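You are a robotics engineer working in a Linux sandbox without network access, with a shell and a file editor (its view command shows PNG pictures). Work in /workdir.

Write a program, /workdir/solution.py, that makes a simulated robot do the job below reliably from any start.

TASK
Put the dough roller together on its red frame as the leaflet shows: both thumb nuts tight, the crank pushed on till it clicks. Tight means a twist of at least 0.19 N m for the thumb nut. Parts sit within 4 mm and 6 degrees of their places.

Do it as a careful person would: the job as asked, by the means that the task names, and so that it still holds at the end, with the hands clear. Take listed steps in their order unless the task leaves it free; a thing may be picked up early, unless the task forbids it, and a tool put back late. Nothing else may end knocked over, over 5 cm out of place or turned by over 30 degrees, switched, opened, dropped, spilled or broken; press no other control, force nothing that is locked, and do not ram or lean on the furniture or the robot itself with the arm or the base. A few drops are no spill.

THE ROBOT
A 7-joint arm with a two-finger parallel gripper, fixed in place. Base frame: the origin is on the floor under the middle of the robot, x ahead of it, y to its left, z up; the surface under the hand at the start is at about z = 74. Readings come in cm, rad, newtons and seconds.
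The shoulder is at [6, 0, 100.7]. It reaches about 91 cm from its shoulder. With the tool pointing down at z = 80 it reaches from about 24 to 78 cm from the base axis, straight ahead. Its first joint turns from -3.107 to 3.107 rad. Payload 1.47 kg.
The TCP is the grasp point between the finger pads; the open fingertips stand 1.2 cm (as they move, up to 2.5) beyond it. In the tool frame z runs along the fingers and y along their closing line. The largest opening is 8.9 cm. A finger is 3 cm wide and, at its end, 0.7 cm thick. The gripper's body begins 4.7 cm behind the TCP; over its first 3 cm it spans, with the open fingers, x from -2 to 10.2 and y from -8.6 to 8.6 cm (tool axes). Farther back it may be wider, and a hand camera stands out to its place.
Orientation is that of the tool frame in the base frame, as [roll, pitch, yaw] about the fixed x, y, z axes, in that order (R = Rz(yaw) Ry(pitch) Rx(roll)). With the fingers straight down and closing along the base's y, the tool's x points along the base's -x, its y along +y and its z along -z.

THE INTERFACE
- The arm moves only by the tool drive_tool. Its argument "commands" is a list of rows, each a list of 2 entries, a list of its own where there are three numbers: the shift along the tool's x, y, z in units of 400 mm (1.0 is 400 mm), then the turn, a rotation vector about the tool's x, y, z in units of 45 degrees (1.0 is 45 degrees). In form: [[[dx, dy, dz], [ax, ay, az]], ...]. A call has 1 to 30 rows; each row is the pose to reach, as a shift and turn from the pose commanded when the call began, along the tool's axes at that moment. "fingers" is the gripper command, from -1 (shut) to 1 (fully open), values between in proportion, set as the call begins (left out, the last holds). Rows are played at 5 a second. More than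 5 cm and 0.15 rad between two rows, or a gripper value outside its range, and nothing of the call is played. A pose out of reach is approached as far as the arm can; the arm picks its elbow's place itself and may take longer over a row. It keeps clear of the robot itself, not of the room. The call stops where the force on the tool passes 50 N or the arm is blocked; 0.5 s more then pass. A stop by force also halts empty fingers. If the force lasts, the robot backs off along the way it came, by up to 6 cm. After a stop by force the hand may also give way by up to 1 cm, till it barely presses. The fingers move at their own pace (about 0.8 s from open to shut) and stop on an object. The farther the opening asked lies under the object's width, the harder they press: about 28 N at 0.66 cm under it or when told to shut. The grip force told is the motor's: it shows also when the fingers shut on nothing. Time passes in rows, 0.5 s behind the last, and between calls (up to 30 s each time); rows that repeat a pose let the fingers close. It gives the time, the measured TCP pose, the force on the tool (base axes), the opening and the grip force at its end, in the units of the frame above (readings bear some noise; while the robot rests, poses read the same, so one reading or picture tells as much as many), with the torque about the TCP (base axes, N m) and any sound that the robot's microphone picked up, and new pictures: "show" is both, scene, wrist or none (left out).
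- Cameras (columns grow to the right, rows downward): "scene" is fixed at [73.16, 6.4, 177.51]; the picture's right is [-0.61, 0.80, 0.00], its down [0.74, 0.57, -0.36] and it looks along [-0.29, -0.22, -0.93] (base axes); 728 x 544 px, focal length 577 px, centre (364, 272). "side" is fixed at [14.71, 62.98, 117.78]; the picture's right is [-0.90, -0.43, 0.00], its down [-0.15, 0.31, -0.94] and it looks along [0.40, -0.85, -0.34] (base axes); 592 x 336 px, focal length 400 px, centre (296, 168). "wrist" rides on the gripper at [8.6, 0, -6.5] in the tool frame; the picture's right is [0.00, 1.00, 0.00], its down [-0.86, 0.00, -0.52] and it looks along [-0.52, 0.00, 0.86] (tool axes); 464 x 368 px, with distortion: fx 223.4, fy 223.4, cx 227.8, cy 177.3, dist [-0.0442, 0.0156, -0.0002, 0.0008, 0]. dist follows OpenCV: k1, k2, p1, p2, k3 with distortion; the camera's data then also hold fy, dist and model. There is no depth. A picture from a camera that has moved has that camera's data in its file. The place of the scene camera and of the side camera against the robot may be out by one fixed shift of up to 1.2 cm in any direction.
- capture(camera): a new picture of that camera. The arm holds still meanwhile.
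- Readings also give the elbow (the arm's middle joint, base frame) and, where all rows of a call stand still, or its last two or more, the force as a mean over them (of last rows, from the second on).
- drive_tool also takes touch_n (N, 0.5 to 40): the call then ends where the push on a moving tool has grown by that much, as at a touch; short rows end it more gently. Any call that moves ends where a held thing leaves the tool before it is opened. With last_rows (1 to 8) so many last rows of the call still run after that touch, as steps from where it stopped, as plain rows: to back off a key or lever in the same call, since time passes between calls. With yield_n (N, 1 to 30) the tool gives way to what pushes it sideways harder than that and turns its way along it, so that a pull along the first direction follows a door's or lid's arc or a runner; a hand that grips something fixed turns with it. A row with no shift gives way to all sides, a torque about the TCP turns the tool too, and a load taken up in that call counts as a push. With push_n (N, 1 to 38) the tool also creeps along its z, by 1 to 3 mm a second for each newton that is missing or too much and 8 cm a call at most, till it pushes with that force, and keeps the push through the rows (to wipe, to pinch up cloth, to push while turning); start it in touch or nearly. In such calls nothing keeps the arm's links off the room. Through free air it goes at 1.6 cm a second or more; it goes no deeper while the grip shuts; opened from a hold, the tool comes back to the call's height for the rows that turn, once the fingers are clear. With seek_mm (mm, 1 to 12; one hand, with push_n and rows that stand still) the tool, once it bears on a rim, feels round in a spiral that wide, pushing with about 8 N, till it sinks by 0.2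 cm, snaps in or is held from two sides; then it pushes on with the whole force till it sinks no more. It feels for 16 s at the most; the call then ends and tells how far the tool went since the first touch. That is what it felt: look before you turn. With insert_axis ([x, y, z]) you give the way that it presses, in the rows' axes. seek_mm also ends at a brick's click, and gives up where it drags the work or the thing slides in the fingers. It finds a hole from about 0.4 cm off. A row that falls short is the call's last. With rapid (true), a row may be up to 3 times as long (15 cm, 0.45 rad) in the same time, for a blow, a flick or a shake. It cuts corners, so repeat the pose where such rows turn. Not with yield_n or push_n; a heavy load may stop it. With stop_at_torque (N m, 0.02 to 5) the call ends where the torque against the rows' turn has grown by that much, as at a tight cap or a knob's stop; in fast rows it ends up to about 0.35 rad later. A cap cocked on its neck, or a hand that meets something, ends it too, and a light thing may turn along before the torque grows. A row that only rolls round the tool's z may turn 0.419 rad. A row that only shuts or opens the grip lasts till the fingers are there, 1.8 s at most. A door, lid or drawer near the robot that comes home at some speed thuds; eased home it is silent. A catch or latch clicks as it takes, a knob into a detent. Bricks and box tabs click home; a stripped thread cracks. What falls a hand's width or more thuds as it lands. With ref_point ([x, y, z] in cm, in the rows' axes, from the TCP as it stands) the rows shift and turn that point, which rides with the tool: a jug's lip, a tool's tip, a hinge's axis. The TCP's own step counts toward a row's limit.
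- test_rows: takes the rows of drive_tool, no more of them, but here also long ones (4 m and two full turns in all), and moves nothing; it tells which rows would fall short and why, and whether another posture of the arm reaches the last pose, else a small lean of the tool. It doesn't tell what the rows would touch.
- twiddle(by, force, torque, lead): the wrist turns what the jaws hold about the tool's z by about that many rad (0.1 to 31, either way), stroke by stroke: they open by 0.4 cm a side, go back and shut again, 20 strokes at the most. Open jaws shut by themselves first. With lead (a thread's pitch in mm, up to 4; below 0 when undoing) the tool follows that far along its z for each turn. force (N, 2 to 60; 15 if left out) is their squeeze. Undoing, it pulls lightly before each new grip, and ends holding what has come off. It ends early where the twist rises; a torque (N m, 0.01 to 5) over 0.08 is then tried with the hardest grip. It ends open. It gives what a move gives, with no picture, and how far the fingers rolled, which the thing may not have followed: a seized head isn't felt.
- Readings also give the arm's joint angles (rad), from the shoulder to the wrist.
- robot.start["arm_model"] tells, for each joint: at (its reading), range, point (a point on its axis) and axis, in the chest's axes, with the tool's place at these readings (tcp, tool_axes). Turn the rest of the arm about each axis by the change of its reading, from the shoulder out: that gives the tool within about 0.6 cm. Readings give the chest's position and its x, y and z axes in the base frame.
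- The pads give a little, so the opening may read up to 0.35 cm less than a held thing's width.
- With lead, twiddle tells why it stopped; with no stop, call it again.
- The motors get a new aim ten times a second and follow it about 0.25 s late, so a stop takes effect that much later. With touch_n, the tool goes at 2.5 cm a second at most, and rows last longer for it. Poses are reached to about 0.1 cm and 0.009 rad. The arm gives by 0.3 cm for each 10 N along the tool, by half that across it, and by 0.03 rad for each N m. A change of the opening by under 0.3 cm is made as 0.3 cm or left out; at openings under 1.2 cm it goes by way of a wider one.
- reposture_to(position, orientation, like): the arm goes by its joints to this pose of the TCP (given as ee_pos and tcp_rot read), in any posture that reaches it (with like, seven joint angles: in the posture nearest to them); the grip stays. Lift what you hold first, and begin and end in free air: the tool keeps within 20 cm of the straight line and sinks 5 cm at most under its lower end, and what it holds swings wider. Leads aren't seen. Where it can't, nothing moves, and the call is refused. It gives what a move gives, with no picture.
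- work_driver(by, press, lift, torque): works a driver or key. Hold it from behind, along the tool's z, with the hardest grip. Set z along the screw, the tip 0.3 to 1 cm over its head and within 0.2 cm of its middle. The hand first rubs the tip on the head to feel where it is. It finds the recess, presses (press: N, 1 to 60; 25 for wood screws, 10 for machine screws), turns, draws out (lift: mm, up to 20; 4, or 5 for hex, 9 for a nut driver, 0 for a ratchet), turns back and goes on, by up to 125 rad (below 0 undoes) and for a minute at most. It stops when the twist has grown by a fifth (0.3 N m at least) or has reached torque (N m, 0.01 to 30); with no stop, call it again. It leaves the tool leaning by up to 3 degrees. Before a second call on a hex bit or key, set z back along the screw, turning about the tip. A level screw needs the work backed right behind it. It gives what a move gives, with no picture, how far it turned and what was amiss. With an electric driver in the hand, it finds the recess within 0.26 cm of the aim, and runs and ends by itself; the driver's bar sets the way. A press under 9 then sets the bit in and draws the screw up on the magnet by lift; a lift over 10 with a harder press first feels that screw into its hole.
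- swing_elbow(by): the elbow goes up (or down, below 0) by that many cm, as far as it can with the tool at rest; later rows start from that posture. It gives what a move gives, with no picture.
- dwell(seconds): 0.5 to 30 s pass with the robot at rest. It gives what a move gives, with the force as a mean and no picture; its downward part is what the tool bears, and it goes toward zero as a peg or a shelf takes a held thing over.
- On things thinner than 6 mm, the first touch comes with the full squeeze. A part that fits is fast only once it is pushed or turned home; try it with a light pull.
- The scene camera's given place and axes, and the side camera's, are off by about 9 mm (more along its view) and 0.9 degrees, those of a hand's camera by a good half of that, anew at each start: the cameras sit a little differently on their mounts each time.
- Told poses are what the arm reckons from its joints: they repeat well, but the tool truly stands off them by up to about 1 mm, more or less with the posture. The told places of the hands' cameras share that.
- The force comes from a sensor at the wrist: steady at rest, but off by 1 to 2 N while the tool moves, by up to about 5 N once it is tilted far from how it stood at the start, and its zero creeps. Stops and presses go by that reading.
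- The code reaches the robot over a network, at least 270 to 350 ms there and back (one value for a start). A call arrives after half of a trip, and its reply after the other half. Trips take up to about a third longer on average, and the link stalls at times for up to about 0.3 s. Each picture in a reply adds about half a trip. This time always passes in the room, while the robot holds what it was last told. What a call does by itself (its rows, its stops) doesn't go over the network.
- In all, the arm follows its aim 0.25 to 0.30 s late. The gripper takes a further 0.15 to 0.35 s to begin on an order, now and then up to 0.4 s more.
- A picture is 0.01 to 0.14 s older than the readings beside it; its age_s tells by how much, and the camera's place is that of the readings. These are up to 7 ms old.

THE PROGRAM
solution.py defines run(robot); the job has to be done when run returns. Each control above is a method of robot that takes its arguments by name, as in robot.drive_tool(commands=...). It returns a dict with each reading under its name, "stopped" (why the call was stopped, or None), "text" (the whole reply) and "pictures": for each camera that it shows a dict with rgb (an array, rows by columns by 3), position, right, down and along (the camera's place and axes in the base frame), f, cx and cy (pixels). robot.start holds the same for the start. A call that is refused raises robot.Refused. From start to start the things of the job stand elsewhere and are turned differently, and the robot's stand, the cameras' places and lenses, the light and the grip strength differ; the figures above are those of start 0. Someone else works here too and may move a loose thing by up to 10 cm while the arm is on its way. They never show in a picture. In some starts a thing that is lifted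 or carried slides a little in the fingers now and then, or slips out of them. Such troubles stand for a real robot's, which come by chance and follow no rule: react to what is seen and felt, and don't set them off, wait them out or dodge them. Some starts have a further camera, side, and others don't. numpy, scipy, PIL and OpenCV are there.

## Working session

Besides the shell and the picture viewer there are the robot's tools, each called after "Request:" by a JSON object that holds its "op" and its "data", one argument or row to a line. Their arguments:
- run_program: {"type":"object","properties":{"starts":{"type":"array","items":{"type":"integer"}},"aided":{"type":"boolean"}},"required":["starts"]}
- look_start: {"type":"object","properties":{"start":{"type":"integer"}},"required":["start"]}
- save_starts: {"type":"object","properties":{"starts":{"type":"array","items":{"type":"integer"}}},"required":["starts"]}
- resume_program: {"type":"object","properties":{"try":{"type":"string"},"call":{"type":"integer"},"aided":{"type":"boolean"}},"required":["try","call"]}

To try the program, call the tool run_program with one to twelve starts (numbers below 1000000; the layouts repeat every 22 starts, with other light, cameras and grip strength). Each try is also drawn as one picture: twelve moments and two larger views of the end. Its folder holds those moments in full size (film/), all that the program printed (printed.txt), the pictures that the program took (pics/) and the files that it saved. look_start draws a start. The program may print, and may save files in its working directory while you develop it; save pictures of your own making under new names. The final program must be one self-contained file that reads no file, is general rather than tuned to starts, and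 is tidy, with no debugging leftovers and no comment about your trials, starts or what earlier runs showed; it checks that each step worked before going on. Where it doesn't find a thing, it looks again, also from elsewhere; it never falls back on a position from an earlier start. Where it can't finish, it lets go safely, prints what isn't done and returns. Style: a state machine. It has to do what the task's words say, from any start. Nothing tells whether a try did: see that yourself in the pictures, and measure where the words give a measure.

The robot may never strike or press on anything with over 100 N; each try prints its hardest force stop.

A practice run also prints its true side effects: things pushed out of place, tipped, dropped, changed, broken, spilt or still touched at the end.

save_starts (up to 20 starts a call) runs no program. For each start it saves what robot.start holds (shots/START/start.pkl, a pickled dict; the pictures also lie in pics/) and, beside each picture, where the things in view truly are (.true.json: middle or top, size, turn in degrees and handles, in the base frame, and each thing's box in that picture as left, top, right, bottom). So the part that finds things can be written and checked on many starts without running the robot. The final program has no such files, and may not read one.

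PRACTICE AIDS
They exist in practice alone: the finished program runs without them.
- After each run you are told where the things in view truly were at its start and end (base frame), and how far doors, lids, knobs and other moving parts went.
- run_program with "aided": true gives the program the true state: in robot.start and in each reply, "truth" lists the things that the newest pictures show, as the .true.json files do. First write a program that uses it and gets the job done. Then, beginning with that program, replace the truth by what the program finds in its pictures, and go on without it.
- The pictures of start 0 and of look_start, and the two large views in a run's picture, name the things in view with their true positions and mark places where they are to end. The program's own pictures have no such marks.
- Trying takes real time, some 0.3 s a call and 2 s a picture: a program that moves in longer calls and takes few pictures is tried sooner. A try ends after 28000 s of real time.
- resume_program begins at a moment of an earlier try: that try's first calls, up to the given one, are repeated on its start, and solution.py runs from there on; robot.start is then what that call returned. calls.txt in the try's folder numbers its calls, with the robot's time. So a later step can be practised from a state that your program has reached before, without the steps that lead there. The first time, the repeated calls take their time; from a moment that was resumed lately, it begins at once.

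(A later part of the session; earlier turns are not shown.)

```bash
cd /workdir; cat src/g_*.py
```

```text
# ---------------------------------------------------------------- taking and putting down

DRAGGING = 8.0


class Pinch:
    """A way to take a lying part: where the fingertips end, the tool's yaw and the width between the pads."""

    def __init__(self, tip, yaw, width):
        self.tip, self.yaw, self.width = np.array(tip, float), yaw, width

    def tool(self, lean=0.0, askew=0.0, ahead=None):
        """The tool's pose, leaned about the closing line, with the middle of the fingertips `ahead` of the tip."""
        if ahead is None:
            ahead = 1.5 * (np.cos(lean) - max(0.2, 1 - abs(lean) / (31 * DEG)))
        upright = tool_pose((0, 0, 0), self.yaw + askew)
        T = upright @ pose(turn=(0, lean, 0))
        middle = self.tip + np.sign(lean) * ahead * upright[:3, 0] + 1.5 * abs(np.sin(lean)) * Z
        return shifted(T, middle - apply(T, tip_length(self.width) * Z))


def both_ways(tip, yaw, width):
    return [Pinch(tip, yaw, width), Pinch(np.multiply(tip, (-1, -1, 1)), yaw + np.pi, width)]


def all_round(tip, width):
    return [Pinch(tip, yaw * DEG, width) for yaw in range(0, 360, 15)]


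def fitting_options(part, lying):
    """The pinches, with the tool's poses, from which a part can go straight to its seat."""
    kind, height, side = part.kind, lying.pose[2, 3], lying.pose[0, 0]
    if kind is BOARD:
        face = lying.pose[1, 2]
        across, height = (-1.3, 9.35) if part.bound_for[0] > 0 else (0.9, 8.95)
        pinch = Pinch((face * across, 0, height), np.arctan2(0, face), 1.0)
        return [(pinch, pinch.tool(15 * DEG, ahead=0), None, 0.0)]
    if kind in (LONG_ROLLER, SHORT_ROLLER):
        pinches = [Pinch((0, 1.0, height - 0.8), -np.pi / 2, 3.2)]
    else:
        pinches = {BRASS: both_ways((0, 0, 0.6), 0, 1.9), SPACER: both_ways((0, 0, 2.15), 0, 1.9),
                   TOP_BLOCK: both_ways((0, 0, 1.2), 0, 1.9), PLATE: both_ways((0, 0, 0.2), np.pi / 2, 5.4),
                   NUT: all_round((0, 0, 0.4), 2.6), CRANK: [Pinch((side * CRANK_ARM, -1.9, 0.25), np.pi / 2, 1.7)]}[kind]
    return [(pinch, pinch.tool(), None, 0.0) for pinch in pinches]


def extent(kind, lying):
    return abs(lying.pose[:3, :3]) @ (kind.shape.hi.max(axis=0) - kind.shape.lo.min(axis=0))


def fetching_pinches(kind, lying):
    """The pinches by which a part can be moved on the table."""
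    (width, length, _), height, side = extent(kind, lying), lying.pose[2, 3], lying.pose[0, 0]
    if kind in (LONG_ROLLER, SHORT_ROLLER):
        return [Pinch((0, y, height - 0.8), v * np.pi / 2, 3.2) for v in (-1, 1) for y in (0.7, -1.5, 3)]
    if lying.edgewise:
        return both_ways((0, 0, lying.level - 1.6), np.pi / 2 * lying.flips, 1.0)
    if kind in (BOARD, PLATE):
        return [p for z in (0.15, 0.4) for y in (0, -2, 2, -4, 4) for p in both_ways((0, y, z), np.pi / 2, width)]
    if kind is CRANK:
        return [Pinch((side * CRANK_ARM, -1.9, 0.2), v * np.pi / 2, 1.7) for v in (-1, 1)] \
            + [Pinch((side * 0.2, HUB_LENGTH / 2, 0.2), yaw, HUB_LENGTH) for yaw in (0, np.pi)]
    if kind is NUT and lying.flips != 1:
        return all_round((0, 0, 0.2), 2.6) + all_round((0, 0, 0.85), 2.6)
    return [p for z in (0.25, 0.9) for s in (0, -0.8, 0.8)
            for p in both_ways((s, 0, z), 0, length) + both_ways((0, s / 2, z), np.pi / 2, width)]


class Grasp:
    """The tool's pose on a part, the opening to come with, and the part's attitude for putting it down again."""

    def __init__(self, width, tool, opening, attitude=None, askew=0.0):
        self.width, self.tool, self.opening, self.attitude, self.askew = width, tool, opening, attitude, askew


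def approach_room(bench, part, T, opening, way=Z):
    """The hand's least distance to other things as it comes to T from this side."""
    if hand_shape(opening).lowest(T) < TABLE - 0.05:
        return 0.0
    bodies, room = bench.bodies(part), 1.0
    for back in (0, 2.5, 5, 8):
        room = bench.clearance(shifted(T, back * way), opening, bodies, room) if room > 0 else room
    return room


def first_free(bench, part, where, options, slack):
    """The first of the options (pinch, tool, attitude, askew) that is in reach and has room, as a Grasp."""
    lying = part.kind.lying_of(where).pose
    stance = where @ inverse(lying)
    options = [option for option in options if bench.arm.reaches(stance @ option[1], slack)
               and not any(abs(stance @ option[1] - T).max() < 0.5 for T in bench.shunned)][:400]
    for spare, room in ((1.5, 0.7), (1.0, 0.35), (0.7, 0.15)):
        for pinch, tool, attitude, askew in options:
            opening = min(pinch.width + spare + 3.2 * abs(np.sin(askew)), FULL_OPENING)
            if approach_room(bench, part, stance @ tool, opening) >= room:
                return Grasp(pinch.width, inverse(lying) @ tool, opening, attitude, askew)
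    return None


def righting_options(kind, lying):
    """Leaning pinches from which a tipped part can be turned a quarter toward upright and set down."""
    for pinch in fetching_pinches(kind, lying):
        for lean, roll in ((52 * DEG, -1), (-28 * DEG, 1)):
            axis = pinch.tool()[:3, 1]
            rolled = kind.lying_of(pose(turn=axis * roll * np.pi / 2) @ lying.pose)
            depth = abs(pinch.tool()[:3, 0]) @ extent(kind, lying) / 2 if kind is not NUT or lying.flips == 1 else 1.3
            if rolled.flips < lying.flips and norm(pinch.tip) < 0.3:
                tool = pinch.tool(lean, ahead=depth + 0.2 - 1.5 * np.cos(lean))
                yield pinch, tool, pose(turn=axis * roll * 80 * DEG) @ lying.pose, 0.0


def standing_options(lying):
    """Leaning pinches near the end of a board, from which it can be stood on its other end."""
    height, width = (2.8, 1.0) if lying.edgewise else (0.12, 5.0)
    for lean, end in itertools.product((34, 26, 42, -24, -14, -4), (1, -1)):
        pinch = Pinch((0, end * 4.0, height), end * np.sign(lean) * np.pi / 2, width)
        yield pinch, pinch.tool(lean * DEG), pose(turn=(end * np.pi / 2, 0, 0)) @ lying.pose, 0.0


def useful_grasp(bench, part, where):
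    """A grasp that brings the job on: one to fit the part with, or to turn it toward the way it has to lie for that."""
    kind, arm = part.kind, bench.arm
    lying = kind.lying_of(where)
    stance = where @ inverse(lying.pose)
    if lying.flips:
        options = standing_options(lying) if kind is BOARD else righting_options(kind, lying)
        options = [o for o in options if arm.bend(stance @ o[1]) > 8 * DEG and arm.polar(stance @ o[1])[4] > -30 * DEG]
    else:
        options = sorted(fitting_options(part, lying), key=lambda o: abs(arm.polar(stance @ o[1])[3] - np.pi))
    return first_free(bench, part, where, options, 1.2)


def fetching_grasp(bench, part):
    """Any grasp that takes the part where it lies, as upright and as square as may be; or None."""
    lying = part.kind.lying_of(part.pose)
    stance, options = part.pose @ inverse(lying.pose), []
    askews = (0,) if part.kind is NUT else (0, -10, 10, -20, 20)
    for pinch, askew, lean in itertools.product(fetching_pinches(part.kind, lying), askews, range(-48, 49, 4)):
        tool = pinch.tool(lean * DEG, askew * DEG)
        if bench.arm.slack(stance @ tool) > 0.8:
            _, _, _, twist, _, sideways = bench.arm.polar(stance @ tool)
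            cost = abs(lean) + 1.2 * abs(askew) + 20 * abs(sideways) + 5 * abs(twist - np.pi)
            options.append((cost + 6 * norm(pinch.tip) + 2 * pinch.width, (pinch, tool, lying.pose, askew * DEG)))
    return first_free(bench, part, part.pose, [option for _, option in sorted(options, key=lambda o: o[0])], 0.8)


def pick(bench, part, grasp):
    """Goes down on the part from above it, shuts the fingers and lifts it a little."""
    arm, T, lying = bench.arm, part.pose @ grasp.tool, part.kind.lying_of(part.pose)
    if lying.edgewise:
        bench.travel(raised(T, 4), grasp.opening)
    else:
        arm.follow(arm.line(raised(T, 3.2)), grasp.opening)
    if not arm.follow(arm.line(T, 0.5), touch_n=4):
        bench.shunned.append(T)
        raise Setback("the fingers met something on their way down")
    arm.drive([T] * 5, 0, show="none" if lying.edgewise else "wrist")
    if not -0.5 < arm.opening - grasp.width < 0.3 + 4.2 * abs(grasp.askew):
        arm.grip(grasp.opening)
        part.tumbled = bench.fumbled is part
        bench.fumbled = part
        raise Setback("the fingers did not get hold of the " + part.kind.name)
    stance = flat(*apply(T, tip_length(grasp.width) * Z)[:2], yaw_of(T))
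    part.pose = squared = stance @ pose(turn=(0, 0, grasp.askew)) @ inverse(stance) @ part.pose
    if not lying.edgewise:
        near, yaw = span(-0.4, 0.4, 0.1), 0.05 if part.kind.period else 1e-6
        turns = np.linspace(0, -grasp.askew, 9 if grasp.askew else 1)
        part.pose, sure = track(part.kind, squared, stance, (near, near, (0,), (0,), (0,), turns),
                                (0.3, 0.3, 1e-6, 1e-6, 1e-6, yaw), [arm.picture()], bench.bodies(part))
        print(f"  took {(inverse(stance) @ part.pose)[:2, 3].round(2) - (inverse(stance) @ squared)[:2, 3].round(2)} sure {sure:.2f} w {arm.opening}")  # DEV
        DEBUG.append((arm.picture(), [part.body]))  # DEV
    bench.held, bench.in_hand, bench.lay, arm.holding = part, inverse(arm.at) @ part.pose, lying, grasp.width
    arm.follow(arm.line(arm.pulled_in(raised(T, 4), 0.6)))
    if (abs(inverse(bench.frame) @ T)[:2, 3] < 8).all():
        bench.rise()


def slides(bench, part):
    """The shifts by which a part could slide over its ground, those toward room and easy reach first."""
    bodies, found = bench.bodies(part), []

    def room(shift, within):
        return min(gap(part.kind.shape, shifted(part.pose, shift), *body, within) for body in bodies)

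    tight = min(room(0.1 * Z, 1), 0) - 0.25
    for heading in span(0, 345, 15) * DEG:
        shifts = np.outer(span(1, DRAGGING, 1), apply(flat(0, 0, heading, 0), X))
        for shift in list(itertools.takewhile(lambda shift: room(shift + 0.1 * Z, 1) > tight, shifts))[2:][-1:]:
            radius = bench.arm.polar(shifted(part.pose, shift))[1]
            found.append((max(abs(radius - 54), 10) - room(shift, 5) - room(shift + 3 * Z, 8) - 0.5 * norm(shift), shift))
    return [shift for _, shift in sorted(found, key=lambda f: f[0])]


def presses(bench, part):
    """The tool's poses in which the shut fingertips bear on a part's top, the upright and central ones first."""
    shape, hand = part.kind.shape, hand_shape(0)
    inner = np.array(list(itertools.product(*np.linspace(shape.lo.min(axis=0), shape.hi.max(axis=0), 17).T)))
    inner = apply(part.pose, inner[shape.distance(inner) < -0.1])
    spots, middle, top = [], inner.mean(axis=0), inner[:, 2].max()
    for spot in sorted(inner[inner[:, 2] > top - 0.3], key=lambda p: -norm((p - middle)[:2])) + [np.r_[middle[:2], top]]:
        if all(norm((spot - other)[:2]) > 0.4 * np.ptp(inner[:, :2], axis=0).mean() for other in spots):
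            spots.append(spot + 0.15 * (Z + (middle - spot) * (1, 1, 0)))
    found = []
    headings = [bench.arm.polar(part.pose)[0], *(yaw_of(bench.frame) + span(0, 315, 45) * DEG)]
    for lean, heading, twist in itertools.product((0, 12, 24, 36, 48), headings, span(0, 270, 90) * DEG):
        T = tool_pose((0, 0, 0), heading + twist, lean * DEG * np.array([np.cos(heading), np.sin(heading)]))
        tips = apply(T, hand.points)
        foot = tips[tips[:, 2] < tips[:, 2].min() + 0.03].mean(axis=0)
        for spot in spots if lean or not twist else ():
            found.append((lean + 4 * norm((spot - middle)[:2]), shifted(T, spot - foot)))
            if abs(T[2, 0]) < 0.01:
                found.append((found[-1][0] + 10, shifted(found[-1][1], np.sign((spot - middle) @ T[:3, 0]) * T[:3, 0])))
    return [T for _, T in sorted(found, key=lambda f: f[0])]


def plan_drag(bench, part):
    """The tool's poses at both ends of a stroke that drags a part to a better place, and the way out from them."""
    arm, others, starts = bench.arm, bench.bodies(part), []

    def free(T):
        return arm.reaches(T, 0.6) and arm.bend(T) > -10 * DEG and bench.clearance(T, 0, others, 0.3) > 0.15

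    for T in filter(free, presses(bench, part)):
        starts += [(T, way) for way in (Z, -T[:3, 2]) if approach_room(bench, part, T, 0, way) > 0.15][:1]
        if len(starts) > 30:
            break
    for share, shift, (T, way) in itertools.product((1, 0.5), slides(bench, part), starts):
        end = shifted(T, share * shift)
        if all(map(free, arm.line(end, 1.0, T)[::-1])) and approach_room(bench, part, end, 0, way) > 0.15:
            return T, end, way
    raise Deadlock("there is no way to take the " + part.kind.name)


def drag(bench, part):
    """Bears lightly on a part that cannot be taken where it lies, and draws it along."""
    arm, (start, end, way) = bench.arm, plan_drag(bench, part)
    print("  drag", (inverse(bench.frame) @ start)[:3, 3].round(1), (inverse(bench.frame) @ end)[:3, 3].round(1), (arm.polar(start) * [1 / DEG, 1, 1, 1 / DEG, 1 / DEG, 1 / DEG]).round(), way.round(1), "#", arm.robot.calls())  # DEV
    bench.travel(shifted(start, 8 * way), 0)
    if arm.follow(arm.line(raised(shifted(start, way), 0.3), 0.5), touch_n=4):
        arm.follow(arm.line(raised(start, 0.5), 0.3) + arm.line(raised(start, -0.8), 0.2, raised(start, 0.5)), touch_n=3)
        depth = start[2, 3] - arm.aim[2, 3] + 0.2
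        DEBUG.append((arm.picture(), [part.body]))  # DEV
        arm.follow(arm.line(raised(end, -depth), 0.5, raised(start, -depth)), touch_n=10)
        print("  dragged", (arm.at - end)[:3, 3].round(2), arm.force, arm.reply["stopped"])  # DEV
    arm.follow(arm.line(arm.pulled_in(raised(shifted(arm.aim, 7 * way), 1), 0.6)))
    part.pose = part.last_seen = shifted(part.pose, 0.6 * (end - start)[:3, 3])
    part.tumbled = True


def measure_hold(bench, picture):
    """Sees how the held part sits in the fingers, which may have let it slide or swing."""
    kind, was = bench.held.kind, picture.tool @ bench.in_hand
    pads = picture.tool @ pose((0, 0, tip_length(bench.arm.holding) - 0.6))
    spans = [span(-0.5, 0.5, 0.1), span(-0.4, 0.4, 0.1), span(-0.2, 0.8, 0.1), (0,), span(-0.12, 0.12, 0.04), (0,)]
    spread = [0.2, 0.2, 0.1, 0.01, 0.05, 0.01]
    if bench.lay.edgewise:
        spans[::2], spread[::2] = [(0,)] * 3, [1e-6] * 3
    T, sure = track(kind, was, pads, spans, spread, [picture], bench.fixtures())
    bench.in_hand = inverse(picture.tool) @ T
    D = inverse(pads) @ T @ inverse(was) @ pads  # DEV
    print(f"  hold {D[:3, 3].round(2)} {(turn_of(D) / DEG).round(1)} sure {sure:.2f} w {bench.arm.opening}")  # DEV
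    DEBUG.append((picture, [(kind.shape, T)]))  # DEV


def let_go(bench, spare, *way):
    """Opens the fingers a little and takes the hand away, by these shifts from where it is."""
    arm, part, width = bench.arm, bench.held, max(bench.arm.holding, bench.arm.opening)
    part.pose = part.last_seen = arm.at @ bench.in_hand
    bench.held = arm.holding = None
    arm.grip(width + spare, 5)
    path = [arm.aim]
    for shift in way:
        path += arm.line(arm.pulled_in(shifted(arm.aim, shift), 0.6), 2.0 if shift[2] > 1 else 0.5, path[-1])
    arm.follow(path[1:])


def note_loss(bench):
    """Marks the part that has left the fingers as lying anyhow near here, and opens the fingers again."""
    arm, part, width = bench.arm, bench.held, bench.arm.holding
    part.pose, part.last_seen, part.tumbled = None, arm.at @ bench.in_hand, True
    print("  lost at", (inverse(bench.frame) @ part.last_seen)[:3, 3].round(1), "#", arm.robot.calls())  # DEV
    bench.held = arm.holding = None
    arm.grip(width + 0.6)


def set_on_table(bench, T):
    """The held part's pose T at the height where the part, or else the hand, comes down on the table."""
    hand = hand_shape(bench.arm.holding).lowest(T @ inverse(bench.in_hand))
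    return raised(T, TABLE - min(bench.held.kind.shape.lowest(T), hand - 0.1))


def free_spot(bench, attitude):
    """A pose on the table, in this attitude, at which the held part can be put down and be taken again."""
    arm, part = bench.arm, bench.held
    lying = part.kind.lying_of(attitude)
    flipping = part.kind.is_tilted(attitude)
    level = set_on_table(bench, raised(attitude, TABLE))
    tool = level @ inverse(bench.in_hand)
    lean = np.arccos(np.clip(-tool[2, 2], -1, 1))
    pointing, facing = np.arctan2(tool[1, 2], tool[0, 2]), yaw_of(tool)
    if flipping or lying is not bench.lay:
        turns = [turn * DEG - pointing for turn in (-90, 90)]
    elif lean > 0.3:
        turns = [turn * DEG - pointing for turn in (0, -25, 25, -55, 55, -90, 90)]
    else:
        turns = [turn * DEG - facing for turn in (0, -45, 45, -90, 90)]
    spots, bodies, awkward = [], bench.bodies(part), flipping or lying.flips or part.kind is BOARD
    for x, y in itertools.product(span(-22, 18, 2.5), span(-46, 34, 2.5)):
        place = apply(bench.frame, (x, y, 0))
        bearing, radius = arm.polar(pose(place))[:2]
        best = 54 if awkward else 68 if lean > 0.3 else np.clip(radius, 45, 66)
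        for rank, turn in enumerate(turns if 42 < radius < 69 else ()):
            cost = norm(place - part.pose[:3, 3]) + 2 * abs(radius - best) + 2.5 * rank
            spots.append((cost, flat(*place[:2], bearing + turn, 0) @ level))
    for room in (5, 3) if awkward else (2.5, 1.2):
        for _, spot in sorted(spots, key=lambda s: s[0]):
            T = spot @ inverse(bench.in_hand)
            if arm.reaches(T) and all(gap(part.kind.shape, spot, *body, room) >= room for body in bodies) \
                    and approach_room(bench, part, T, arm.holding + 1.2) > 0.8 \
                    and (flipping or useful_grasp(bench, part, spot)):
                return spot
    raise Setback("there is no free place on the table")


def put_down(bench, attitude):
    """Sets the held part on a free place of the table."""
    arm, part = bench.arm, bench.held
    spot = free_spot(bench, attitude)
    measure_hold(bench, bench.look(raised(spot, 3) @ inverse(bench.in_hand)))
    T = set_on_table(bench, spot) @ inverse(bench.in_hand)
    arm.follow(arm.line(raised(T, 1.0)))
    arm.follow(arm.line(raised(T, -0.3), 0.25), touch_n=3)
    let_go(bench, 1.2, 5 * Z)
    part.pose = at_height(spot, TABLE + part.kind.lying_of(spot).pose[2, 3])
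    part.tumbled = part.kind.is_tilted(attitude)
```

```bash
cd /workdir; cat src/h_*.py src/i_*.py
```

```text
# ---------------------------------------------------------------- fitting the parts

class Step:
    """One step of the leaflet: a kind of part, its place on the frame and the tool's attitudes there, the best first.

    `method` fits the held part, and `mend` helps one that has been let go of and is nearly home.
    """

    def __init__(self, kind, place, attitudes, method, mend=None):
        self.kind, self.place, self.attitudes = kind, np.array(place, float), attitudes
        self.method, self.mend = method, mend
        self.seat, self.slack, self.done = None, kind in (NUT, CRANK), False

    def is_seat(self, T):
        """Whether a pose in the frame's axes is the seat; rollers and the crank may turn about their axles."""
        axes = (Y,) if self.kind in (LONG_ROLLER, SHORT_ROLLER, CRANK) else (Z,) if self.kind is NUT else (Y, Z)
        askew = max(norm((T - self.seat)[:3, :3] @ axis) for axis in axes)
        return apart(T, self.seat) < (0.4 if self.kind in (CRANK, SPACER) else 0.32) and askew < 4.5 * DEG


def seat_in_reach(bench, step):
    """The held part's seat in the frame's own axes, turned so that the arm can put it there."""
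    for attitude in step.attitudes:
        held = attitude @ bench.in_hand
        turn = np.arctan2(-held[0, 1], held[1, 1])
        seat = pose(step.place, (0, 0, turn - wrap(turn, step.kind.period) if step.kind.period else turn))
        if held[2, 2] < 0:
            seat = seat @ pose(turn=(0, np.pi, 0))
        if bench.arm.reaches(bench.frame @ seat @ inverse(bench.in_hand)):
            return seat
    raise Setback("the seat is out of reach")


def frame_in_view(bench, picture):
    """The frame's pose as this picture has it, which takes out what the arm errs by in this posture."""
    held = [(bench.held.kind.shape, picture.tool @ bench.in_hand)] if bench.held else []
    bodies = [part.body for part in bench.parts if part.fitted] + held
    x = fit([(picture, FRAME.shape, lambda x: slid(bench.frame, x), bodies)], (0.05, 0.05, 0.002), (3, 2, 1.5, 1.5))
    print(f"  frame {x[:2].round(2)} {x[2] / DEG:.2f}")  # DEV
    DEBUG[-1][1].append((FRAME.shape, slid(bench.frame, x))) if DEBUG[-1][0] is picture else 0  # DEV
    return slid(bench.frame, x)


def measure_slide(bench, frame):
    """A board between the fingers is edge-on to the hand's camera, so the scene camera tells how far it has slid."""
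    arm, none = bench.arm, (0,)
    picture, was = arm.picture("scene"), arm.at @ bench.in_hand
    fitted = [part.body for part in bench.parts if part.fitted]
    for near in (span(-4, 4, 0.25), span(-0.5, 0.5, 0.25)):
        seen, clear = track(FRAME, frame, frame, (near, near, none, none, none, (-0.02, 0, 0.02)),
                        (1, 1, 1, 0.015, 0.015, 0.015), [picture], fitted + [(BOARD.shape, was)])
        arm.mounts["scene"] = inverse(picture.told) @ frame @ inverse(seen) @ picture.pose
    pads = arm.at @ pose((0, 0, tip_length(arm.holding) - 0.6))
    spans = (span(-0.9, 0.9, 0.15), none, span(-0.6, 1.2, 0.15), none, span(-0.18, 0.18, 0.03), none)
    T, sure = track(BOARD, was, pads, spans, (0.3, 1e-6, 0.3, 1e-6, 0.05, 1e-6), [picture], fitted + [(FRAME.shape, frame)])
    D = inverse(pads) @ T @ inverse(was) @ pads  # DEV
    print(f"  slide {D[:3, 3].round(2)} {(turn_of(D) / DEG).round(1)} sure {sure:.2f} frame {clear:.2f}", np.round(picture.support(BOARD.shape, T, fitted + [(FRAME.shape, frame)]), 2))  # DEV
    DEBUG.append((picture, [(BOARD.shape, T), (FRAME.shape, frame)]))  # DEV
    if min(sure, clear) > 0.35:
        bench.in_hand = inverse(arm.at) @ T


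def line_up(bench, seat, way):
    """Brings the held part along `way`, offsets from its seat, and looks; returns the tool's pose that seats it."""
    arm = bench.arm
    stops = [bench.frame @ shifted(seat, offset) @ inverse(bench.in_hand) for offset in way]
    path = bench.route(stops[0], arm.opening)
    for T in stops[1:]:
        path += [path[-1]] + arm.line(T, 1.0, path[-1])
    if not arm.follow(path + path[-1:], show="wrist"):
        raise Setback("the arm was held up on its way")
    picture = arm.picture()
    measure_hold(bench, picture)
    frame = frame_in_view(bench, picture)
    if bench.lay.edgewise:
        measure_slide(bench, frame)
    return frame @ seat @ inverse(bench.in_hand)


def lower(bench, goal, height, touch=4):
    """Lowers the tool to a height above the goal, or till it touches; tells the height reached."""
    arm = bench.arm
    arm.follow(arm.line(raised(arm.aim, goal[2, 3] + height - arm.at[2, 3]), 0.45), touch_n=touch)
    print(f"  lowered {(arm.at[:3, 3] - goal[:3, 3]).round(2)} want {height:.2f} F {arm.force}")  # DEV
    return arm.at[2, 3] - goal[2, 3]


def feel_in(bench, goal, push=8, way=-Z):
    """Feels round for the opening that the held part bears on."""
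    arm = bench.arm
    arm.drive([arm.aim] * 3, push_n=push, seek_mm=3, insert_axis=(arm.aim[:3, :3].T @ way).tolist())
    arm.aim = arm.at
    print(f"  felt {(arm.at[:3, 3] - goal[:3, 3]).round(2)} F {arm.force}", arm.reply.get("heard"), (arm.reply["stopped"] or "")[:70])  # DEV


def insert(bench, goal, entry, height):
    """Lowers the held part from just above its entry to a height over its seat."""
    bench.arm.trim(raised(goal, entry + 0.35))
    for _ in range(3):
        if lower(bench, goal, height) < max(height, 0) + 0.25:
            return
        feel_in(bench, goal)
    raise Setback("the %s does not go in" % bench.held.kind.name)


def slide_in_block(bench, step):
    entry = POST_TOP - step.place[2]
    goal = line_up(bench, step.seat, np.outer((entry + 3.2, entry + 0.7), Z))
    lowest_tips = {BRASS: 7.75, SPACER: 9.0, TOP_BLOCK: 12.45}[step.kind]
    insert(bench, goal, entry, max(0.0, TABLE + lowest_tips + tip_length(bench.arm.holding) - goal[2, 3]))
    let_go(bench, 0.7, (TABLE + 19 - bench.arm.at[2, 3]) * Z)


def lay_in_roller(bench, step):
    entry = STUD_TOP - step.place[2]
    goal = line_up(bench, step.seat, np.outer((entry + 3.2, entry + 0.7), Z))
    insert(bench, goal, entry, -0.2)
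    let_go(bench, 0.9, (TABLE + 19 - bench.arm.at[2, 3]) * Z)


def put_on_plate(bench, step):
    entry = STUD_TOP - step.place[2]
    goal = line_up(bench, step.seat, np.outer((entry + 2.5, entry + 0.8), Z))
    insert(bench, goal, entry, -0.2)
    let_go(bench, 1.0, 5 * Z)


def lay_on_board(bench, step):
    """Beside its seat the rollers leave no room for a finger, so the board is held flat between the fingers by one end.
    It goes on the far pin first, and comes down on the near pin as the fingers open."""
    arm, out = bench.arm, np.sign(step.place[0])
    rim = pose((step.place[0], -PEG_Y - 0.68, PEG_FOOT))
    hooked = rim @ pose(turn=(7 * DEG, 0, 0)) @ inverse(rim) @ shifted(step.seat, -0.05 * Y)
    goal = line_up(bench, hooked, [(out * 3, 0, 7), (out * 3, 0, 1.5)])
    arm.follow(arm.line(raised(goal, 1.3), 0.8), touch_n=4)
    arm.trim(raised(goal, 1.2), 3)
    lower(bench, goal, -0.05)
    rest, back = arm.aim, -arm.aim[:3, 2]
    free = arm.follow(arm.line(shifted(rest, 0.6 * bench.frame[:3, 1]), 0.1), touch_n=3.5)
    print(f"  pulled {(inverse(bench.frame)[:3, :3] @ (arm.at - goal)[:3, 3]).round(2)} F {arm.force} w {arm.opening} {free}")  # DEV
    if free:
        arm.follow(arm.line(raised(arm.aim, 1.5), 0.5))
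        raise Setback("the feed board does not go on its pin")
    arm.drive([rest], show="wrist")
    DEBUG.append((arm.picture(), [(BOARD.shape, arm.at @ bench.in_hand), (FRAME.shape, bench.frame)]))  # DEV
    let_go(bench, 0.8, 2.5 * back, 2.5 * back + 9 * Z)


def nudge_board(bench, step, seen):
    """Turns a board that lies on top of one pin about the other one, by a push on its outer edge."""
    arm, out = bench.arm, np.sign(step.place[0])
    high = max(apply(inverse(bench.frame) @ seen, np.outer((-PEG_Y, PEG_Y), Y)), key=lambda hole: hole[2])
    outward = out * (high[0] - step.place[0])
    y = np.sign(high[1]) * (PEG_Y if outward > 0 else -5.45)
    start, end = (bench.frame @ tool_pose((out * (PEG_X + 4.0 + room), y, PEG_FOOT + 0.25 + tip_length(0)), np.pi)
                  for room in (max(outward, 0) + 0.8, -0.35))
    bench.travel(raised(start, 6), 0)
    arm.follow(arm.line(start, 1.0), touch_n=3)
    arm.follow(arm.line(end, 0.1), touch_n=2)
    print(f"  nudged {outward:.2f} to {(inverse(bench.frame) @ arm.at)[:3, 3].round(2)} F {arm.force} {(arm.reply['stopped'] or '')[:30]}")  # DEV
    arm.follow(arm.line(start) + arm.line(raised(start, 9), 3, start))


def twist_tight(bench, step):
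    """Turns the nut between the fingers down its stud until the twist rises, and takes the hand off."""
    arm = bench.arm
    for _ in range(3):
        arm.read(arm.robot.twiddle(by=31, torque=NUT_TORQUE, lead=NUT_LEAD))
        arm.aim = arm.at
        print(f"  twiddled {(inverse(bench.frame) @ arm.at)[:3, 3].round(2)}", arm.reply["t"], arm.reply["text"].split("chest axes")[1].splitlines()[1:3], arm.reply["stopped"])  # DEV
        step.slack = "torque asked for" not in arm.reply["text"]
        if arm.reply["stopped"]:
            break
    arm.follow(arm.line(raised(arm.aim, 5)), 4.5)


def screw_on_nut(bench, step):
    arm = bench.arm
    entry = STUD_TOP - step.place[2]
    goal = line_up(bench, step.seat, np.outer((entry + 2.5, entry + 0.9), Z))
    arm.trim(raised(goal, entry + 0.5))
    lower(bench, goal, -0.2)
    bench.held = arm.holding = None
    twist_tight(bench, step)


def tighten_nut(bench, step, seen):
    """Takes hold again of a nut that sits on its stud, and turns it on."""
    height = (inverse(bench.frame) @ seen)[2, 3]
    T = bench.frame @ Pinch((*step.place[:2], height + 0.4), np.pi, 2.6).tool()
    bench.travel(raised(T, 3), 4.1)
    bench.arm.trim(raised(T, 2))
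    if lower(bench, T, 0) > 0.3:
        raise Setback("the fingers met something on their way down")
    twist_tight(bench, step)


def push_on_crank(bench, step):
    arm = bench.arm
    along = bench.frame[:3, 1]
    goal = line_up(bench, step.seat, [(0, -3.6, 9), (0, -3.4, 0), (0, -2.6, 0)])
    arm.trim(shifted(goal, -2.2 * along), 3)
    for _ in range(3):
        left = (goal[:3, 3] - arm.at[:3, 3]) @ along
        arm.follow(arm.line(shifted(arm.aim, along * (left + 0.4)), 0.2), touch_n=6)
        print("  slid", (arm.at[:3, 3] - goal[:3, 3]).round(2), arm.force, arm.reply.get("heard"))  # DEV
        if "heard" not in arm.reply:
            feel_in(bench, goal, 14, along)
        if "heard" in arm.reply:
            break
    else:
        if arm.follow(arm.line(shifted(arm.aim, -2.5 * along), 0.3), touch_n=6):
            raise Setback("the crank does not click on")
    step.slack = False
    let_go(bench, 2.0, 10 * Z)


def inspect(bench, step):
    """Looks at a part on its seat, from a second place too if in doubt; tells its pose and how sure the sight is."""
    arm, kind, T = bench.arm, step.kind, bench.frame @ step.seat
    bearing, _, _, twist, _, _ = arm.polar(arm.aim)
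    near, none = span(-0.3, 0.3, 0.15), (0,)
    spans, spread = (near, near, span(-0.2, 2, 0.15), none, none, none), (0.2, 0.2, 0.3, 0.05, 0.05, 0.05)
    view = bench.viewpoint(T[:3, 3], 20, bearing + twist)
    if step.method is slide_in_block:
        view = shifted(view, -6 * view[:3, 0] - np.sign(step.place[1]) * 7 * bench.frame[:3, 1])
    if kind is BOARD:
        view = bench.viewpoint(T[:3, 3] - 8 * bench.frame[:3, 0], 20, yaw_of(bench.frame) + np.pi)
        spans = (near[::2], near[::2], (0, 0.45, 0.9), (-0.13, 0, 0.13), (-0.2, 0, 0.2), span(-0.12, 0.12, 0.04))
        spread = (0.3, 0.3, 0.3, 0.1, 0.15, 0.1)
    if kind is CRANK:
        view = bench.viewpoint(apply(bench.frame, step.place - 2 * Z), 22, yaw_of(bench.frame) + np.pi / 2)
        view = shifted(view, 3 * bench.frame[:3, 0])
        T = bench.frame @ pose(step.place, (0, np.pi / 2, 0))
        spans, spread = (none, span(-1.2, 0.3, 0.3), none, none, span(-1.6, 1.6, 0.08), none), (0.05, 0.3, 0.05, 0.01, 0.1, 0.01)
    side = np.sign(step.place[1]) or -1
    second = bench.viewpoint(T[:3, 3], 20, yaw_of(bench.frame) + np.pi + side * np.pi / 2 + 0.4)
    pictures = []
    for view in (view, shifted(second, 5 * side * bench.frame[:3, 1])):
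        pictures.append(bench.look(at_height(view, max(view[2, 3], TABLE + 20.5)), 7))
        U, sure = track(kind, T, T, spans, spread, pictures, bench.fixtures())
        D = inverse(T) @ U  # DEV
        print(f"  seated {D[:3, 3].round(2)} {(turn_of(D) / DEG).round(1)} sure {sure:.2f}")  # DEV
        DEBUG.append((pictures[-1], [(kind.shape, U)]))  # DEV
        if sure > 0.5 and step.is_seat(inverse(bench.frame) @ U):
            break
    return U, sure


def leaflet_steps():
    def down(*yaws):
        return [tool_pose((0, 0, 0), yaw * DEG) for yaw in yaws]

    def blocks(kind, z):
        return [Step(kind, (0, y, z), down(180, 0), slide_in_block) for y in (-FORK_Y, FORK_Y)]

    level = [tool_pose((0, 0, 0), np.pi, (0, -np.pi / 2))]
    return [*blocks(BRASS, FORK_FLOOR), Step(LONG_ROLLER, (0, 0, LOWER_AXLE), down(270), lay_in_roller),
            *blocks(SPACER, LOWER_AXLE), Step(SHORT_ROLLER, (0, 0, UPPER_AXLE), down(270), lay_in_roller),
            *blocks(TOP_BLOCK, UPPER_AXLE),
            *(Step(BOARD, (x, 0, PEG_FOOT), level, lay_on_board, nudge_board) for x in (-PEG_X, PEG_X)),
            Step(PLATE, (0, 0, POST_TOP), down(270, 90), put_on_plate),
            *(Step(NUT, (v * STUD_X, -v * FORK_Y, POST_TOP + 1), down(180, 135, 225), screw_on_nut, tighten_nut)
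              for v in (1, -1)),
            Step(CRANK, (0, -AXLE_END - 0.1, LOWER_AXLE - AXLE_SAG), down(90), push_on_crank)]
# ---------------------------------------------------------------- the job

class Job:
    """The state machine: each state does one thing and returns the next state."""

    MOST_STATES, MOST_SETBACKS, MOST_MOVES = 600, 12, 12  # the last two for each step

    def __init__(self, robot):
        self.bench = Bench(robot)
        self.steps = leaflet_steps()
        self.part = self.grasp = self.setback = None
        self.setbacks = self.jams = self.mends = self.moves = 0

    @property
    def step(self):
        return next((step for step in self.steps if not step.done), None)

    def run(self, state):
        for _ in range(self.MOST_STATES):
            try:
                state = state()
            except (Setback, self.bench.arm.robot.Refused) as setback:
                print("setback:", setback)
                self.setback, self.setbacks = setback, self.setbacks + getattr(setback, "weight", 1)
                state = self.recover if self.setbacks < self.MOST_SETBACKS else None
            if state is None:
                break
        self.leave()

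    def survey(self):
        survey(self.bench, self.setbacks)
        return self.choose

    def choose(self):
        """Picks the part for the next step of the leaflet."""
        bench = self.bench
        if bench.leaflet is None:
            return self.survey
        if self.step is None or self.moves > self.MOST_MOVES:
            return None
        parts = [part for part in bench.parts if part.kind is self.step.kind and not part.fitted]
        if self.part not in parts:
            self.part = min(parts, key=lambda p: (not p.tumbled, p.pose is None, p.loose and bench.arm.polar(p.pose)[1]))
        self.part.bound_for = self.step.place
        return self.search if self.part.pose is None or self.part.tumbled else self.approach

    def search(self):
        if self.part.pose is not None:
            examine(self.bench, self.part)
        if self.part.pose is None:
            seek(self.bench, self.part, self.setbacks)
        return self.choose

    def approach(self):
        """Goes above the part and makes sure that it still lies there."""
        bench, part = self.bench, self.part
        self.grasp = useful_grasp(bench, part, part.pose) or fetching_grasp(bench, part)
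        if self.grasp is None:
            return self.draw_out
        above = raised(part.pose @ self.grasp.tool, 6)
        print(part.kind.name, "#", bench.arm.robot.calls(), "t", bench.arm.reply["t"], "fit" if self.grasp.attitude is None else "move", (bench.arm.polar(above) * [1 / DEG, 1, 1, 1 / DEG, 1 / DEG, 1 / DEG]).round(), round(self.grasp.opening, 1))  # DEV
        if part.kind.lying_of(part.pose).edgewise:
            twist = bench.arm.polar(above)[3]
            picture = overview(bench, apply(part.pose, (0, 0, 0.5)), 24, twist + np.copysign(65 * DEG, np.pi - twist))
        else:
            picture = bench.look(above, self.grasp.opening)
        refresh(bench, picture)
        if part.pose is None or apart(raised(part.pose @ self.grasp.tool, 6), above) > 1.2:
            return self.choose
        return self.take

    def draw_out(self):
        """Looks again at a part that no grasp suits, and drags it to a better place."""
        bench, part = self.bench, self.part
        bench.shunned = []
        examine(bench, part)
        if part.pose is not None and fetching_grasp(bench, part) is None:
            self.moves += 1
            drag(bench, part)
        return self.choose

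    def take(self):
        pick(self.bench, self.part, self.grasp)
        self.jams = 0
        return self.fit if self.grasp.attitude is None else self.shift

    def shift(self):
        """Puts the part down where and how it can be taken for fitting."""
        self.moves += 1
        put_down(self.bench, self.grasp.attitude)
        return self.choose

    def fit(self):
        step = self.step
        step.seat, self.mends = seat_in_reach(self.bench, step), 0
        step.method(self.bench, step)
        return self.check

    def check(self):
        """Looks whether the part sits on its seat."""
        bench, step, part = self.bench, self.step, self.part
        part.pose = part.last_seen = bench.frame @ step.seat
        part.pose, sure = inspect(bench, step)
        if sure < 0.5:
            part.pose, part.tumbled = None, True
            raise Setback("the %s is not on its seat" % part.kind.name)
        if step.slack or not step.is_seat(inverse(bench.frame) @ part.pose):
            if step.mend and self.mends < 4:
                return self.mend
            raise Setback("the %s does not sit right" % part.kind.name)
        part.fitted = step.done = True
        self.setbacks, self.moves, bench.shunned = 0, 0, []
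        bench.arm.robot.keep(self)  # DEV
        return self.choose

    def mend(self):
        self.mends += 1
        self.step.mend(self.bench, self.step, self.part.pose)
        return self.check

    def recover(self):
        """Gets the hand clear after a setback and decides where to take up the work again."""
        bench, arm, step = self.bench, self.bench.arm, self.step
        lost = bench.held is not None and isinstance(self.setback, Lost)
        if lost:
            note_loss(bench)
        bench.rise()
        if lost and step.seat is not None and apart(self.part.last_seen, at_height(bench.frame @ step.seat, self.part.last_seen[2, 3])) < 2:
            return self.check
        if bench.held is None:
            return self.choose
        self.jams += 1
        if self.grasp.attitude is None and self.jams < 3:
            return self.fit
        put_down(bench, bench.lay.pose)
        return self.choose

    def leave(self):
        """Lets go of anything still held, takes the hand away and tells what is not done."""
        bench, arm = self.bench, self.bench.arm
        for last_move in (bench.rise, lambda: bench.held and put_down(bench, bench.lay.pose), bench.withdraw):
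            try:
                last_move()
            except (Setback, arm.robot.Refused) as setback:
                print("setback:", setback)
        undone = [step.kind.name for step in self.steps if not step.done]
        print("Not done: " + ", ".join(undone) if undone else "The dough roller is put together.")
```

```bash
cd /workdir; cat tmp/d8.py tmp/rec.py tmp/t33.py tmp/off.py tmp/dm.py tmp/lg.py; ls runs | tail -12
```

```text
VERBOSE=False
LIMIT=[900,3300]
P_DROP=1.0
def harness(job):
    b=job.bench; arm=b.arm; rng=np.random.default_rng(int(abs(arm.at[0,3]*1000+arm.at[1,3]*77))+SEED)
    st=dict(armed=False,dropped=set(),since=0); follow=arm.follow; take=job.take
    def truth(name):
        seen={}
        for l in arm.robot.log[st['since']:]:
            for t in l[2].get('truth',[]):
                if t['name']==name: seen[tuple(np.round(t['centre']))]=(apply(inverse(b.frame),t['centre']).round(1).tolist(),t['yaw'],t['tilt'],t['size'])
        return list(seen.values())
    def report(tag):
        if st['since']: print('TRUTH',tag,job.step.kind.name,truth(job.step.kind.name)); st['since']=0
    def take2():
        report('take'); nxt=take(); k=job.steps.index(job.step)
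        st['armed']=k not in st['dropped'] and rng.random()<(P_DROP if nxt==job.fit else 0.2); return nxt
    def follow2(path,opening=None,show=None,**o):
        if st['armed'] and b.held and len(path)>5:
            st['armed']=False; st['dropped'].add(job.steps.index(job.step))
            k=max(1,int(len(path)*rng.uniform(*WINDOW))); follow(path[:k])
            w=arm.holding; arm.holding=None; arm.drive((path[k:]+[path[-1]]*3)[:3],w+1.5); arm.holding=w
            print('DROP',b.held.kind.name,k,len(path),(inverse(b.frame)@arm.at@b.in_hand)[:3,3].round(1)); st['since']=len(arm.robot.log)+2
            arm.drive([arm.aim]*5,0); print('STILL HELD',arm.opening); return follow(path[k+3:] or path[-1:],opening,show,**o)
        return follow(path,opening,show,**o)
    arm.follow=follow2; job.take=take2; job.MOST_SETBACKS=8; job.MOST_MOVES=7
    job.steps=[job.steps[k] for k in STEPS]; state=job.survey
    while True:
        job.run(state); step=job.step
        if step is None or b.leaflet is None: break
        report('FAILED'); print('FAILED',step.kind.name); FAILS.append(step.kind.name)
        chain=(BRASS,SPACER,TOP_BLOCK,LONG_ROLLER,SHORT_ROLLER); step.done=True; job.part.fitted=True
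        if job.part.pose is None: job.part.pose=pose((0,0,-50))
        for s in job.steps:
            if step.kind in chain and s.kind in chain or step.kind is PLATE and s.kind is NUT or step.kind in (BRASS,LONG_ROLLER) and s.kind is CRANK: s.done=True
        job.setbacks=job.moves=0; state=job.choose
FAILS=[]; SEED=0; WINDOW=(0.15,1.0); STEPS=range(14)
def run(robot):
    import sys
    robot=Recorder(robot); np.set_printoptions(suppress=True)
    out=sys.stdout; sys.stdout=open('out.txt','w',buffering=1)
    try:
        job=Job(robot); harness(job)
    except Exception:
        traceback.print_exc(file=sys.stdout); traceback.print_exc(limit=-1,file=out)
    finally:
        sys.stdout=out
        print('drops',sum(l.startswith('DROP') for l in open('out.txt')),'fails',FAILS)
        robot.save(); dump_debug()


# ---- development only
import pickle, time, traceback
class Watchdog(Exception): pass
LIMIT=[560,2700]
class Recorder:
    def __init__(s, robot):
        s._r=robot; s.start=robot.start; s.Refused=robot.Refused; s.log=[]; s.t0=time.time(); s.alarm()
    def __getattr__(s, name):
        def call(**kw):
            if len(s.log)>=LIMIT[0] or time.time()-s.t0>LIMIT[1]: raise Watchdog('limit')
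            t=time.time(); r=getattr(s._r,name)(**kw); s.log.append((name,kw,r,time.time()-t))
            if VERBOSE:
                o={k:v for k,v in kw.items() if k!='commands'}
                extra={k:v for k,v in r.items() if k not in ('stopped','text','t','ee_pos','tcp_rot','contact_force','torque','opening','grasp_force','joint angles','elbow',"joints allow a turn about the tool's z of",'chest position','chest axes','pictures','truth','taken','mean force') and not k.startswith('stopped in')}
                print(f"  #{len(s.log)+BASE}",name[:5],len(kw.get('commands',[])),o,'->',r.get('t'),r.get('ee_pos'),'F',r.get('contact_force'),'w',r.get('opening'),(r.get('stopped') or '')[:70],extra or '')
            return r
        return call
    def alarm(s):
        import signal
        def ring(*a): raise Watchdog('alarm')
        try: signal.signal(signal.SIGALRM,ring); signal.alarm(LIMIT[1]+60)
        except Exception as e: print('no alarm',e)
    def calls(s): return BASE+sum(l[0]!='capture' for l in s.log)
    def keep(s,job):
        b=job.bench
        pickle.dump(dict(call=s.calls(),frame=b.frame,leaflet=b.leaflet,rest=b.rest,mounts=b.arm.mounts,aim=b.arm.aim,shoulder=b.arm.shoulder,
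            parts=[(p.pose,p.fitted,p.last_seen,p.tumbled) for p in b.parts],steps=[(t.done,t.seat,None) for t in job.steps]),open(f'state{sum(t.done for t in job.steps):02d}_{s.calls()}.pkl','wb'))
    def save(s):
        pickle.dump((s.start,s.log),open('log.pkl','wb')); print('real',round(time.time()-s.t0),'in calls',round(sum(l[3] for l in s.log)))
VERBOSE=True; BASE=0
DEBUG=[]
def dump_debug():
    for i,(p,bodies) in enumerate(DEBUG[:400]):
        sc=2; im=cv2.resize((255*(np.clip(p.rgb[...,::-1],0,255)/255)**.75).astype('u1'),None,fx=sc,fy=sc,interpolation=cv2.INTER_CUBIC)
        for k,(sh,T) in enumerate(bodies):
            _,px,_,_=p.edge_samples(sh,T,[b for b in bodies if b[1] is not T])
            for u,v in (px+.5)*sc-.5: cv2.circle(im,(int(round(u)),int(round(v))),0 if k else 1,(255,255,0) if k else (0,255,0),-1)
        cv2.imwrite(f'dbg{i:03d}.jpg',im)
def restore(job,path):
    global BASE
    d=pickle.load(open(path,'rb')); b=job.bench; BASE=d['call']
    b.frame,b.leaflet,b.rest=d['frame'],d['leaflet'],d['rest']; b.arm.mounts.update(d['mounts']); b.arm.aim=d['aim']; b.arm.shoulder=d['shoulder']
    for p,v in zip(b.parts,d['parts']): p.pose,p.fitted,p.last_seen,p.tumbled=v
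    for t,(done,seat,k) in zip(job.steps,d['steps']): t.done,t.seat=done,seat
from t17 import *
def state(run,n):
    b,pics,log=load(run); d=pickle.load(open(sorted(glob.glob(f'/workdir/runs/{run}/state{n:02d}*'))[0],'rb'))
    b.frame,b.leaflet,b.rest=d['frame'],d['leaflet'],d['rest']; b.arm.mounts.update(d['mounts'])
    for p,v in zip(b.parts,d['parts']): p.pose,p.fitted,p.last_seen,p.tumbled=v
    return b,{p.call:p for p in pics if p.camera=='wrist'},log
if __name__=='__main__':
    b,W,log=state('018_start41',9); part=next(p for p in b.parts if p.kind is BOARD and not p.fitted); b.arm.robot.calls=lambda:0
    t=time.time(); find_part(b,part,[W[205]],(68,-13),(24,24),True); print(time.time()-t)
    t=time.time(); find_part(b,part,[W[205],W[206],W[207]],(68,-13),(24,24),True); print(time.time()-t,part.pose)
    for f in (lambda:useful_grasp(b,part,part.pose),lambda:fetching_grasp(b,part)):
        t=time.time(); g=f(); print(time.time()-t,g and (pol(b,part.pose@g.tool),g.opening,g.askew,(inverse(b.frame)@part.pose@g.tool)[:3,3]))
    class Stop(Exception): pass
    def stop(*a): raise Stop()
    b.travel=stop
    t=time.time()
    try: rake(b,part)
    except Stop: print(time.time()-t)
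    b,st=setup(19); b.travel=stop; b.arm.robot.calls=lambda:0; part=max([p for p in b.parts if p.kind is BOARD],key=lambda p:b.arm.polar(p.pose)[1]); t=time.time()
    try: rake(b,part)
    except Stop: print(time.time()-t,(inverse(b.frame)@part.pose)[:3,3])
import sys,glob,pickle,time
sys.path.insert(0,'/workdir/tmp')
exec(''.join(open(f).read()+'\n\n' for f in sorted(glob.glob('/workdir/src/*.py'))))
from lay import truth
from mont import mont
np.set_printoptions(precision=3,suppress=True,linewidth=150)
class Fake:
    def __init__(s,start): s.start=start
def load(run,cls=None):
    st,log=pickle.load(open(f'/workdir/runs/{run}/log.pkl','rb'))
    b=(cls or Bench)(Fake(st)); arm=b.arm
    pics=[]
    for c in ('scene','wrist'):
        if c in st['pictures']: p=arm.picture(c); p.call=0; pics.append(p)
    for i,(n,kw,r,_) in enumerate(log):
        if 'ee_pos' in r: arm.read(r)
        for c in r.get('pictures',{}):
            p=arm.picture(c,r); p.call=i+1; pics.append(p)
    return b,pics,log
def draw(p,bodies,sc=2,hide=(),col=(0,255,0)):
    im=cv2.resize(np.clip(p.rgb[...,::-1],0,255).astype('u1'),None,fx=sc,fy=sc,interpolation=cv2.INTER_CUBIC)
    for sh,T in bodies:
        _,px,_,_=p.edge_samples(sh,T,[h for h in hide if h[1] is not T])
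        for u,v in (px+.5)*sc-.5: cv2.circle(im,(int(round(u)),int(round(v))),0 if sc<3 else 1,col,-1)
    return im
def crop(im,p,pt,half,sc):
    u,v=((p.project(np.array(pt))+.5)*sc).astype(int); h=int(half*sc)
    im=np.pad(im,((2*h,2*h),(2*h,2*h),(0,0))); u=np.clip(u,-h,im.shape[1]-3*h)+2*h; v=np.clip(v,-h,im.shape[0]-3*h)+2*h
    return im[v-h:v+h,u-h:u+h].copy()
DEBUG=[]
def prep(run,cls=None):
    b,pics,log=load(run,cls)
    W=[p for p in pics if p.camera=='wrist'][1:]
    c=spot_frame(pics[:2]); measure_frame(b,c,W[:4]); b.leaflet=find_leaflet(b,W[:4])
    return b,{p.call:p for p in W},log
import sys,cv2,numpy as np
run=sys.argv[1]; ids=sys.argv[2:]
ims=[]
for i in ids:
    im=cv2.imread(f'/workdir/runs/{run}/dbg{int(i):03d}.jpg'); 
    if len(ids)>4: im=cv2.resize(im,None,fx=.6,fy=.6,interpolation=cv2.INTER_AREA)
    elif len(ids)>2: im=cv2.resize(im,None,fx=.8,fy=.8,interpolation=cv2.INTER_AREA)
    cv2.putText(im,i,(5,20),0,.7,(0,255,255),2); ims.append(im)
c=3 if len(ids)>4 else 2
while len(ims)%c: ims.append(0*ims[0])
cv2.imwrite('/workdir/tmp/m.jpg',np.vstack([np.hstack(ims[k:k+c]) for k in range(0,len(ims),c)]))
import pickle,sys
st,log=pickle.load(open(f'/workdir/runs/{sys.argv[1]}/log.pkl','rb'))
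a,b=(int(sys.argv[2]),int(sys.argv[3])) if len(sys.argv)>2 else (1,len(log))
full=len(sys.argv)>4
if a<=1: print('start',st['ee_pos'],st['tcp_rot'],st['joint angles'])
for i,(n,kw,r,dt) in enumerate(log,1):
    if a<=i<=b:
        o={k:(round(v,2) if isinstance(v,float) else v) for k,v in kw.items() if k!='commands'}
        if full: print(i,n,len(kw.get('commands',[])),o,r['text'].replace('\n',' | '))
        else:
            extra={k:v for k,v in r.items() if k not in ('stopped','text','t','ee_pos','tcp_rot','contact_force','torque','opening','grasp_force','joint angles','elbow',"joints allow a turn about the tool's z of",'chest position','chest axes','pictures','truth','taken','mean force') and not k.startswith('stopped in')}
            print(i,n[:5],len(kw.get('commands',[])),o,r.get('t'),r.get('ee_pos'),'F',r.get('contact_force'),'w',r.get('opening'),(r.get('stopped') or '')[:60],extra or '')
019_start46
019_start47
019_start48
019_start49
019_start50
019_start51
020_start44
020_start48
021_start54
021_start55
021_start56
021_start57
```

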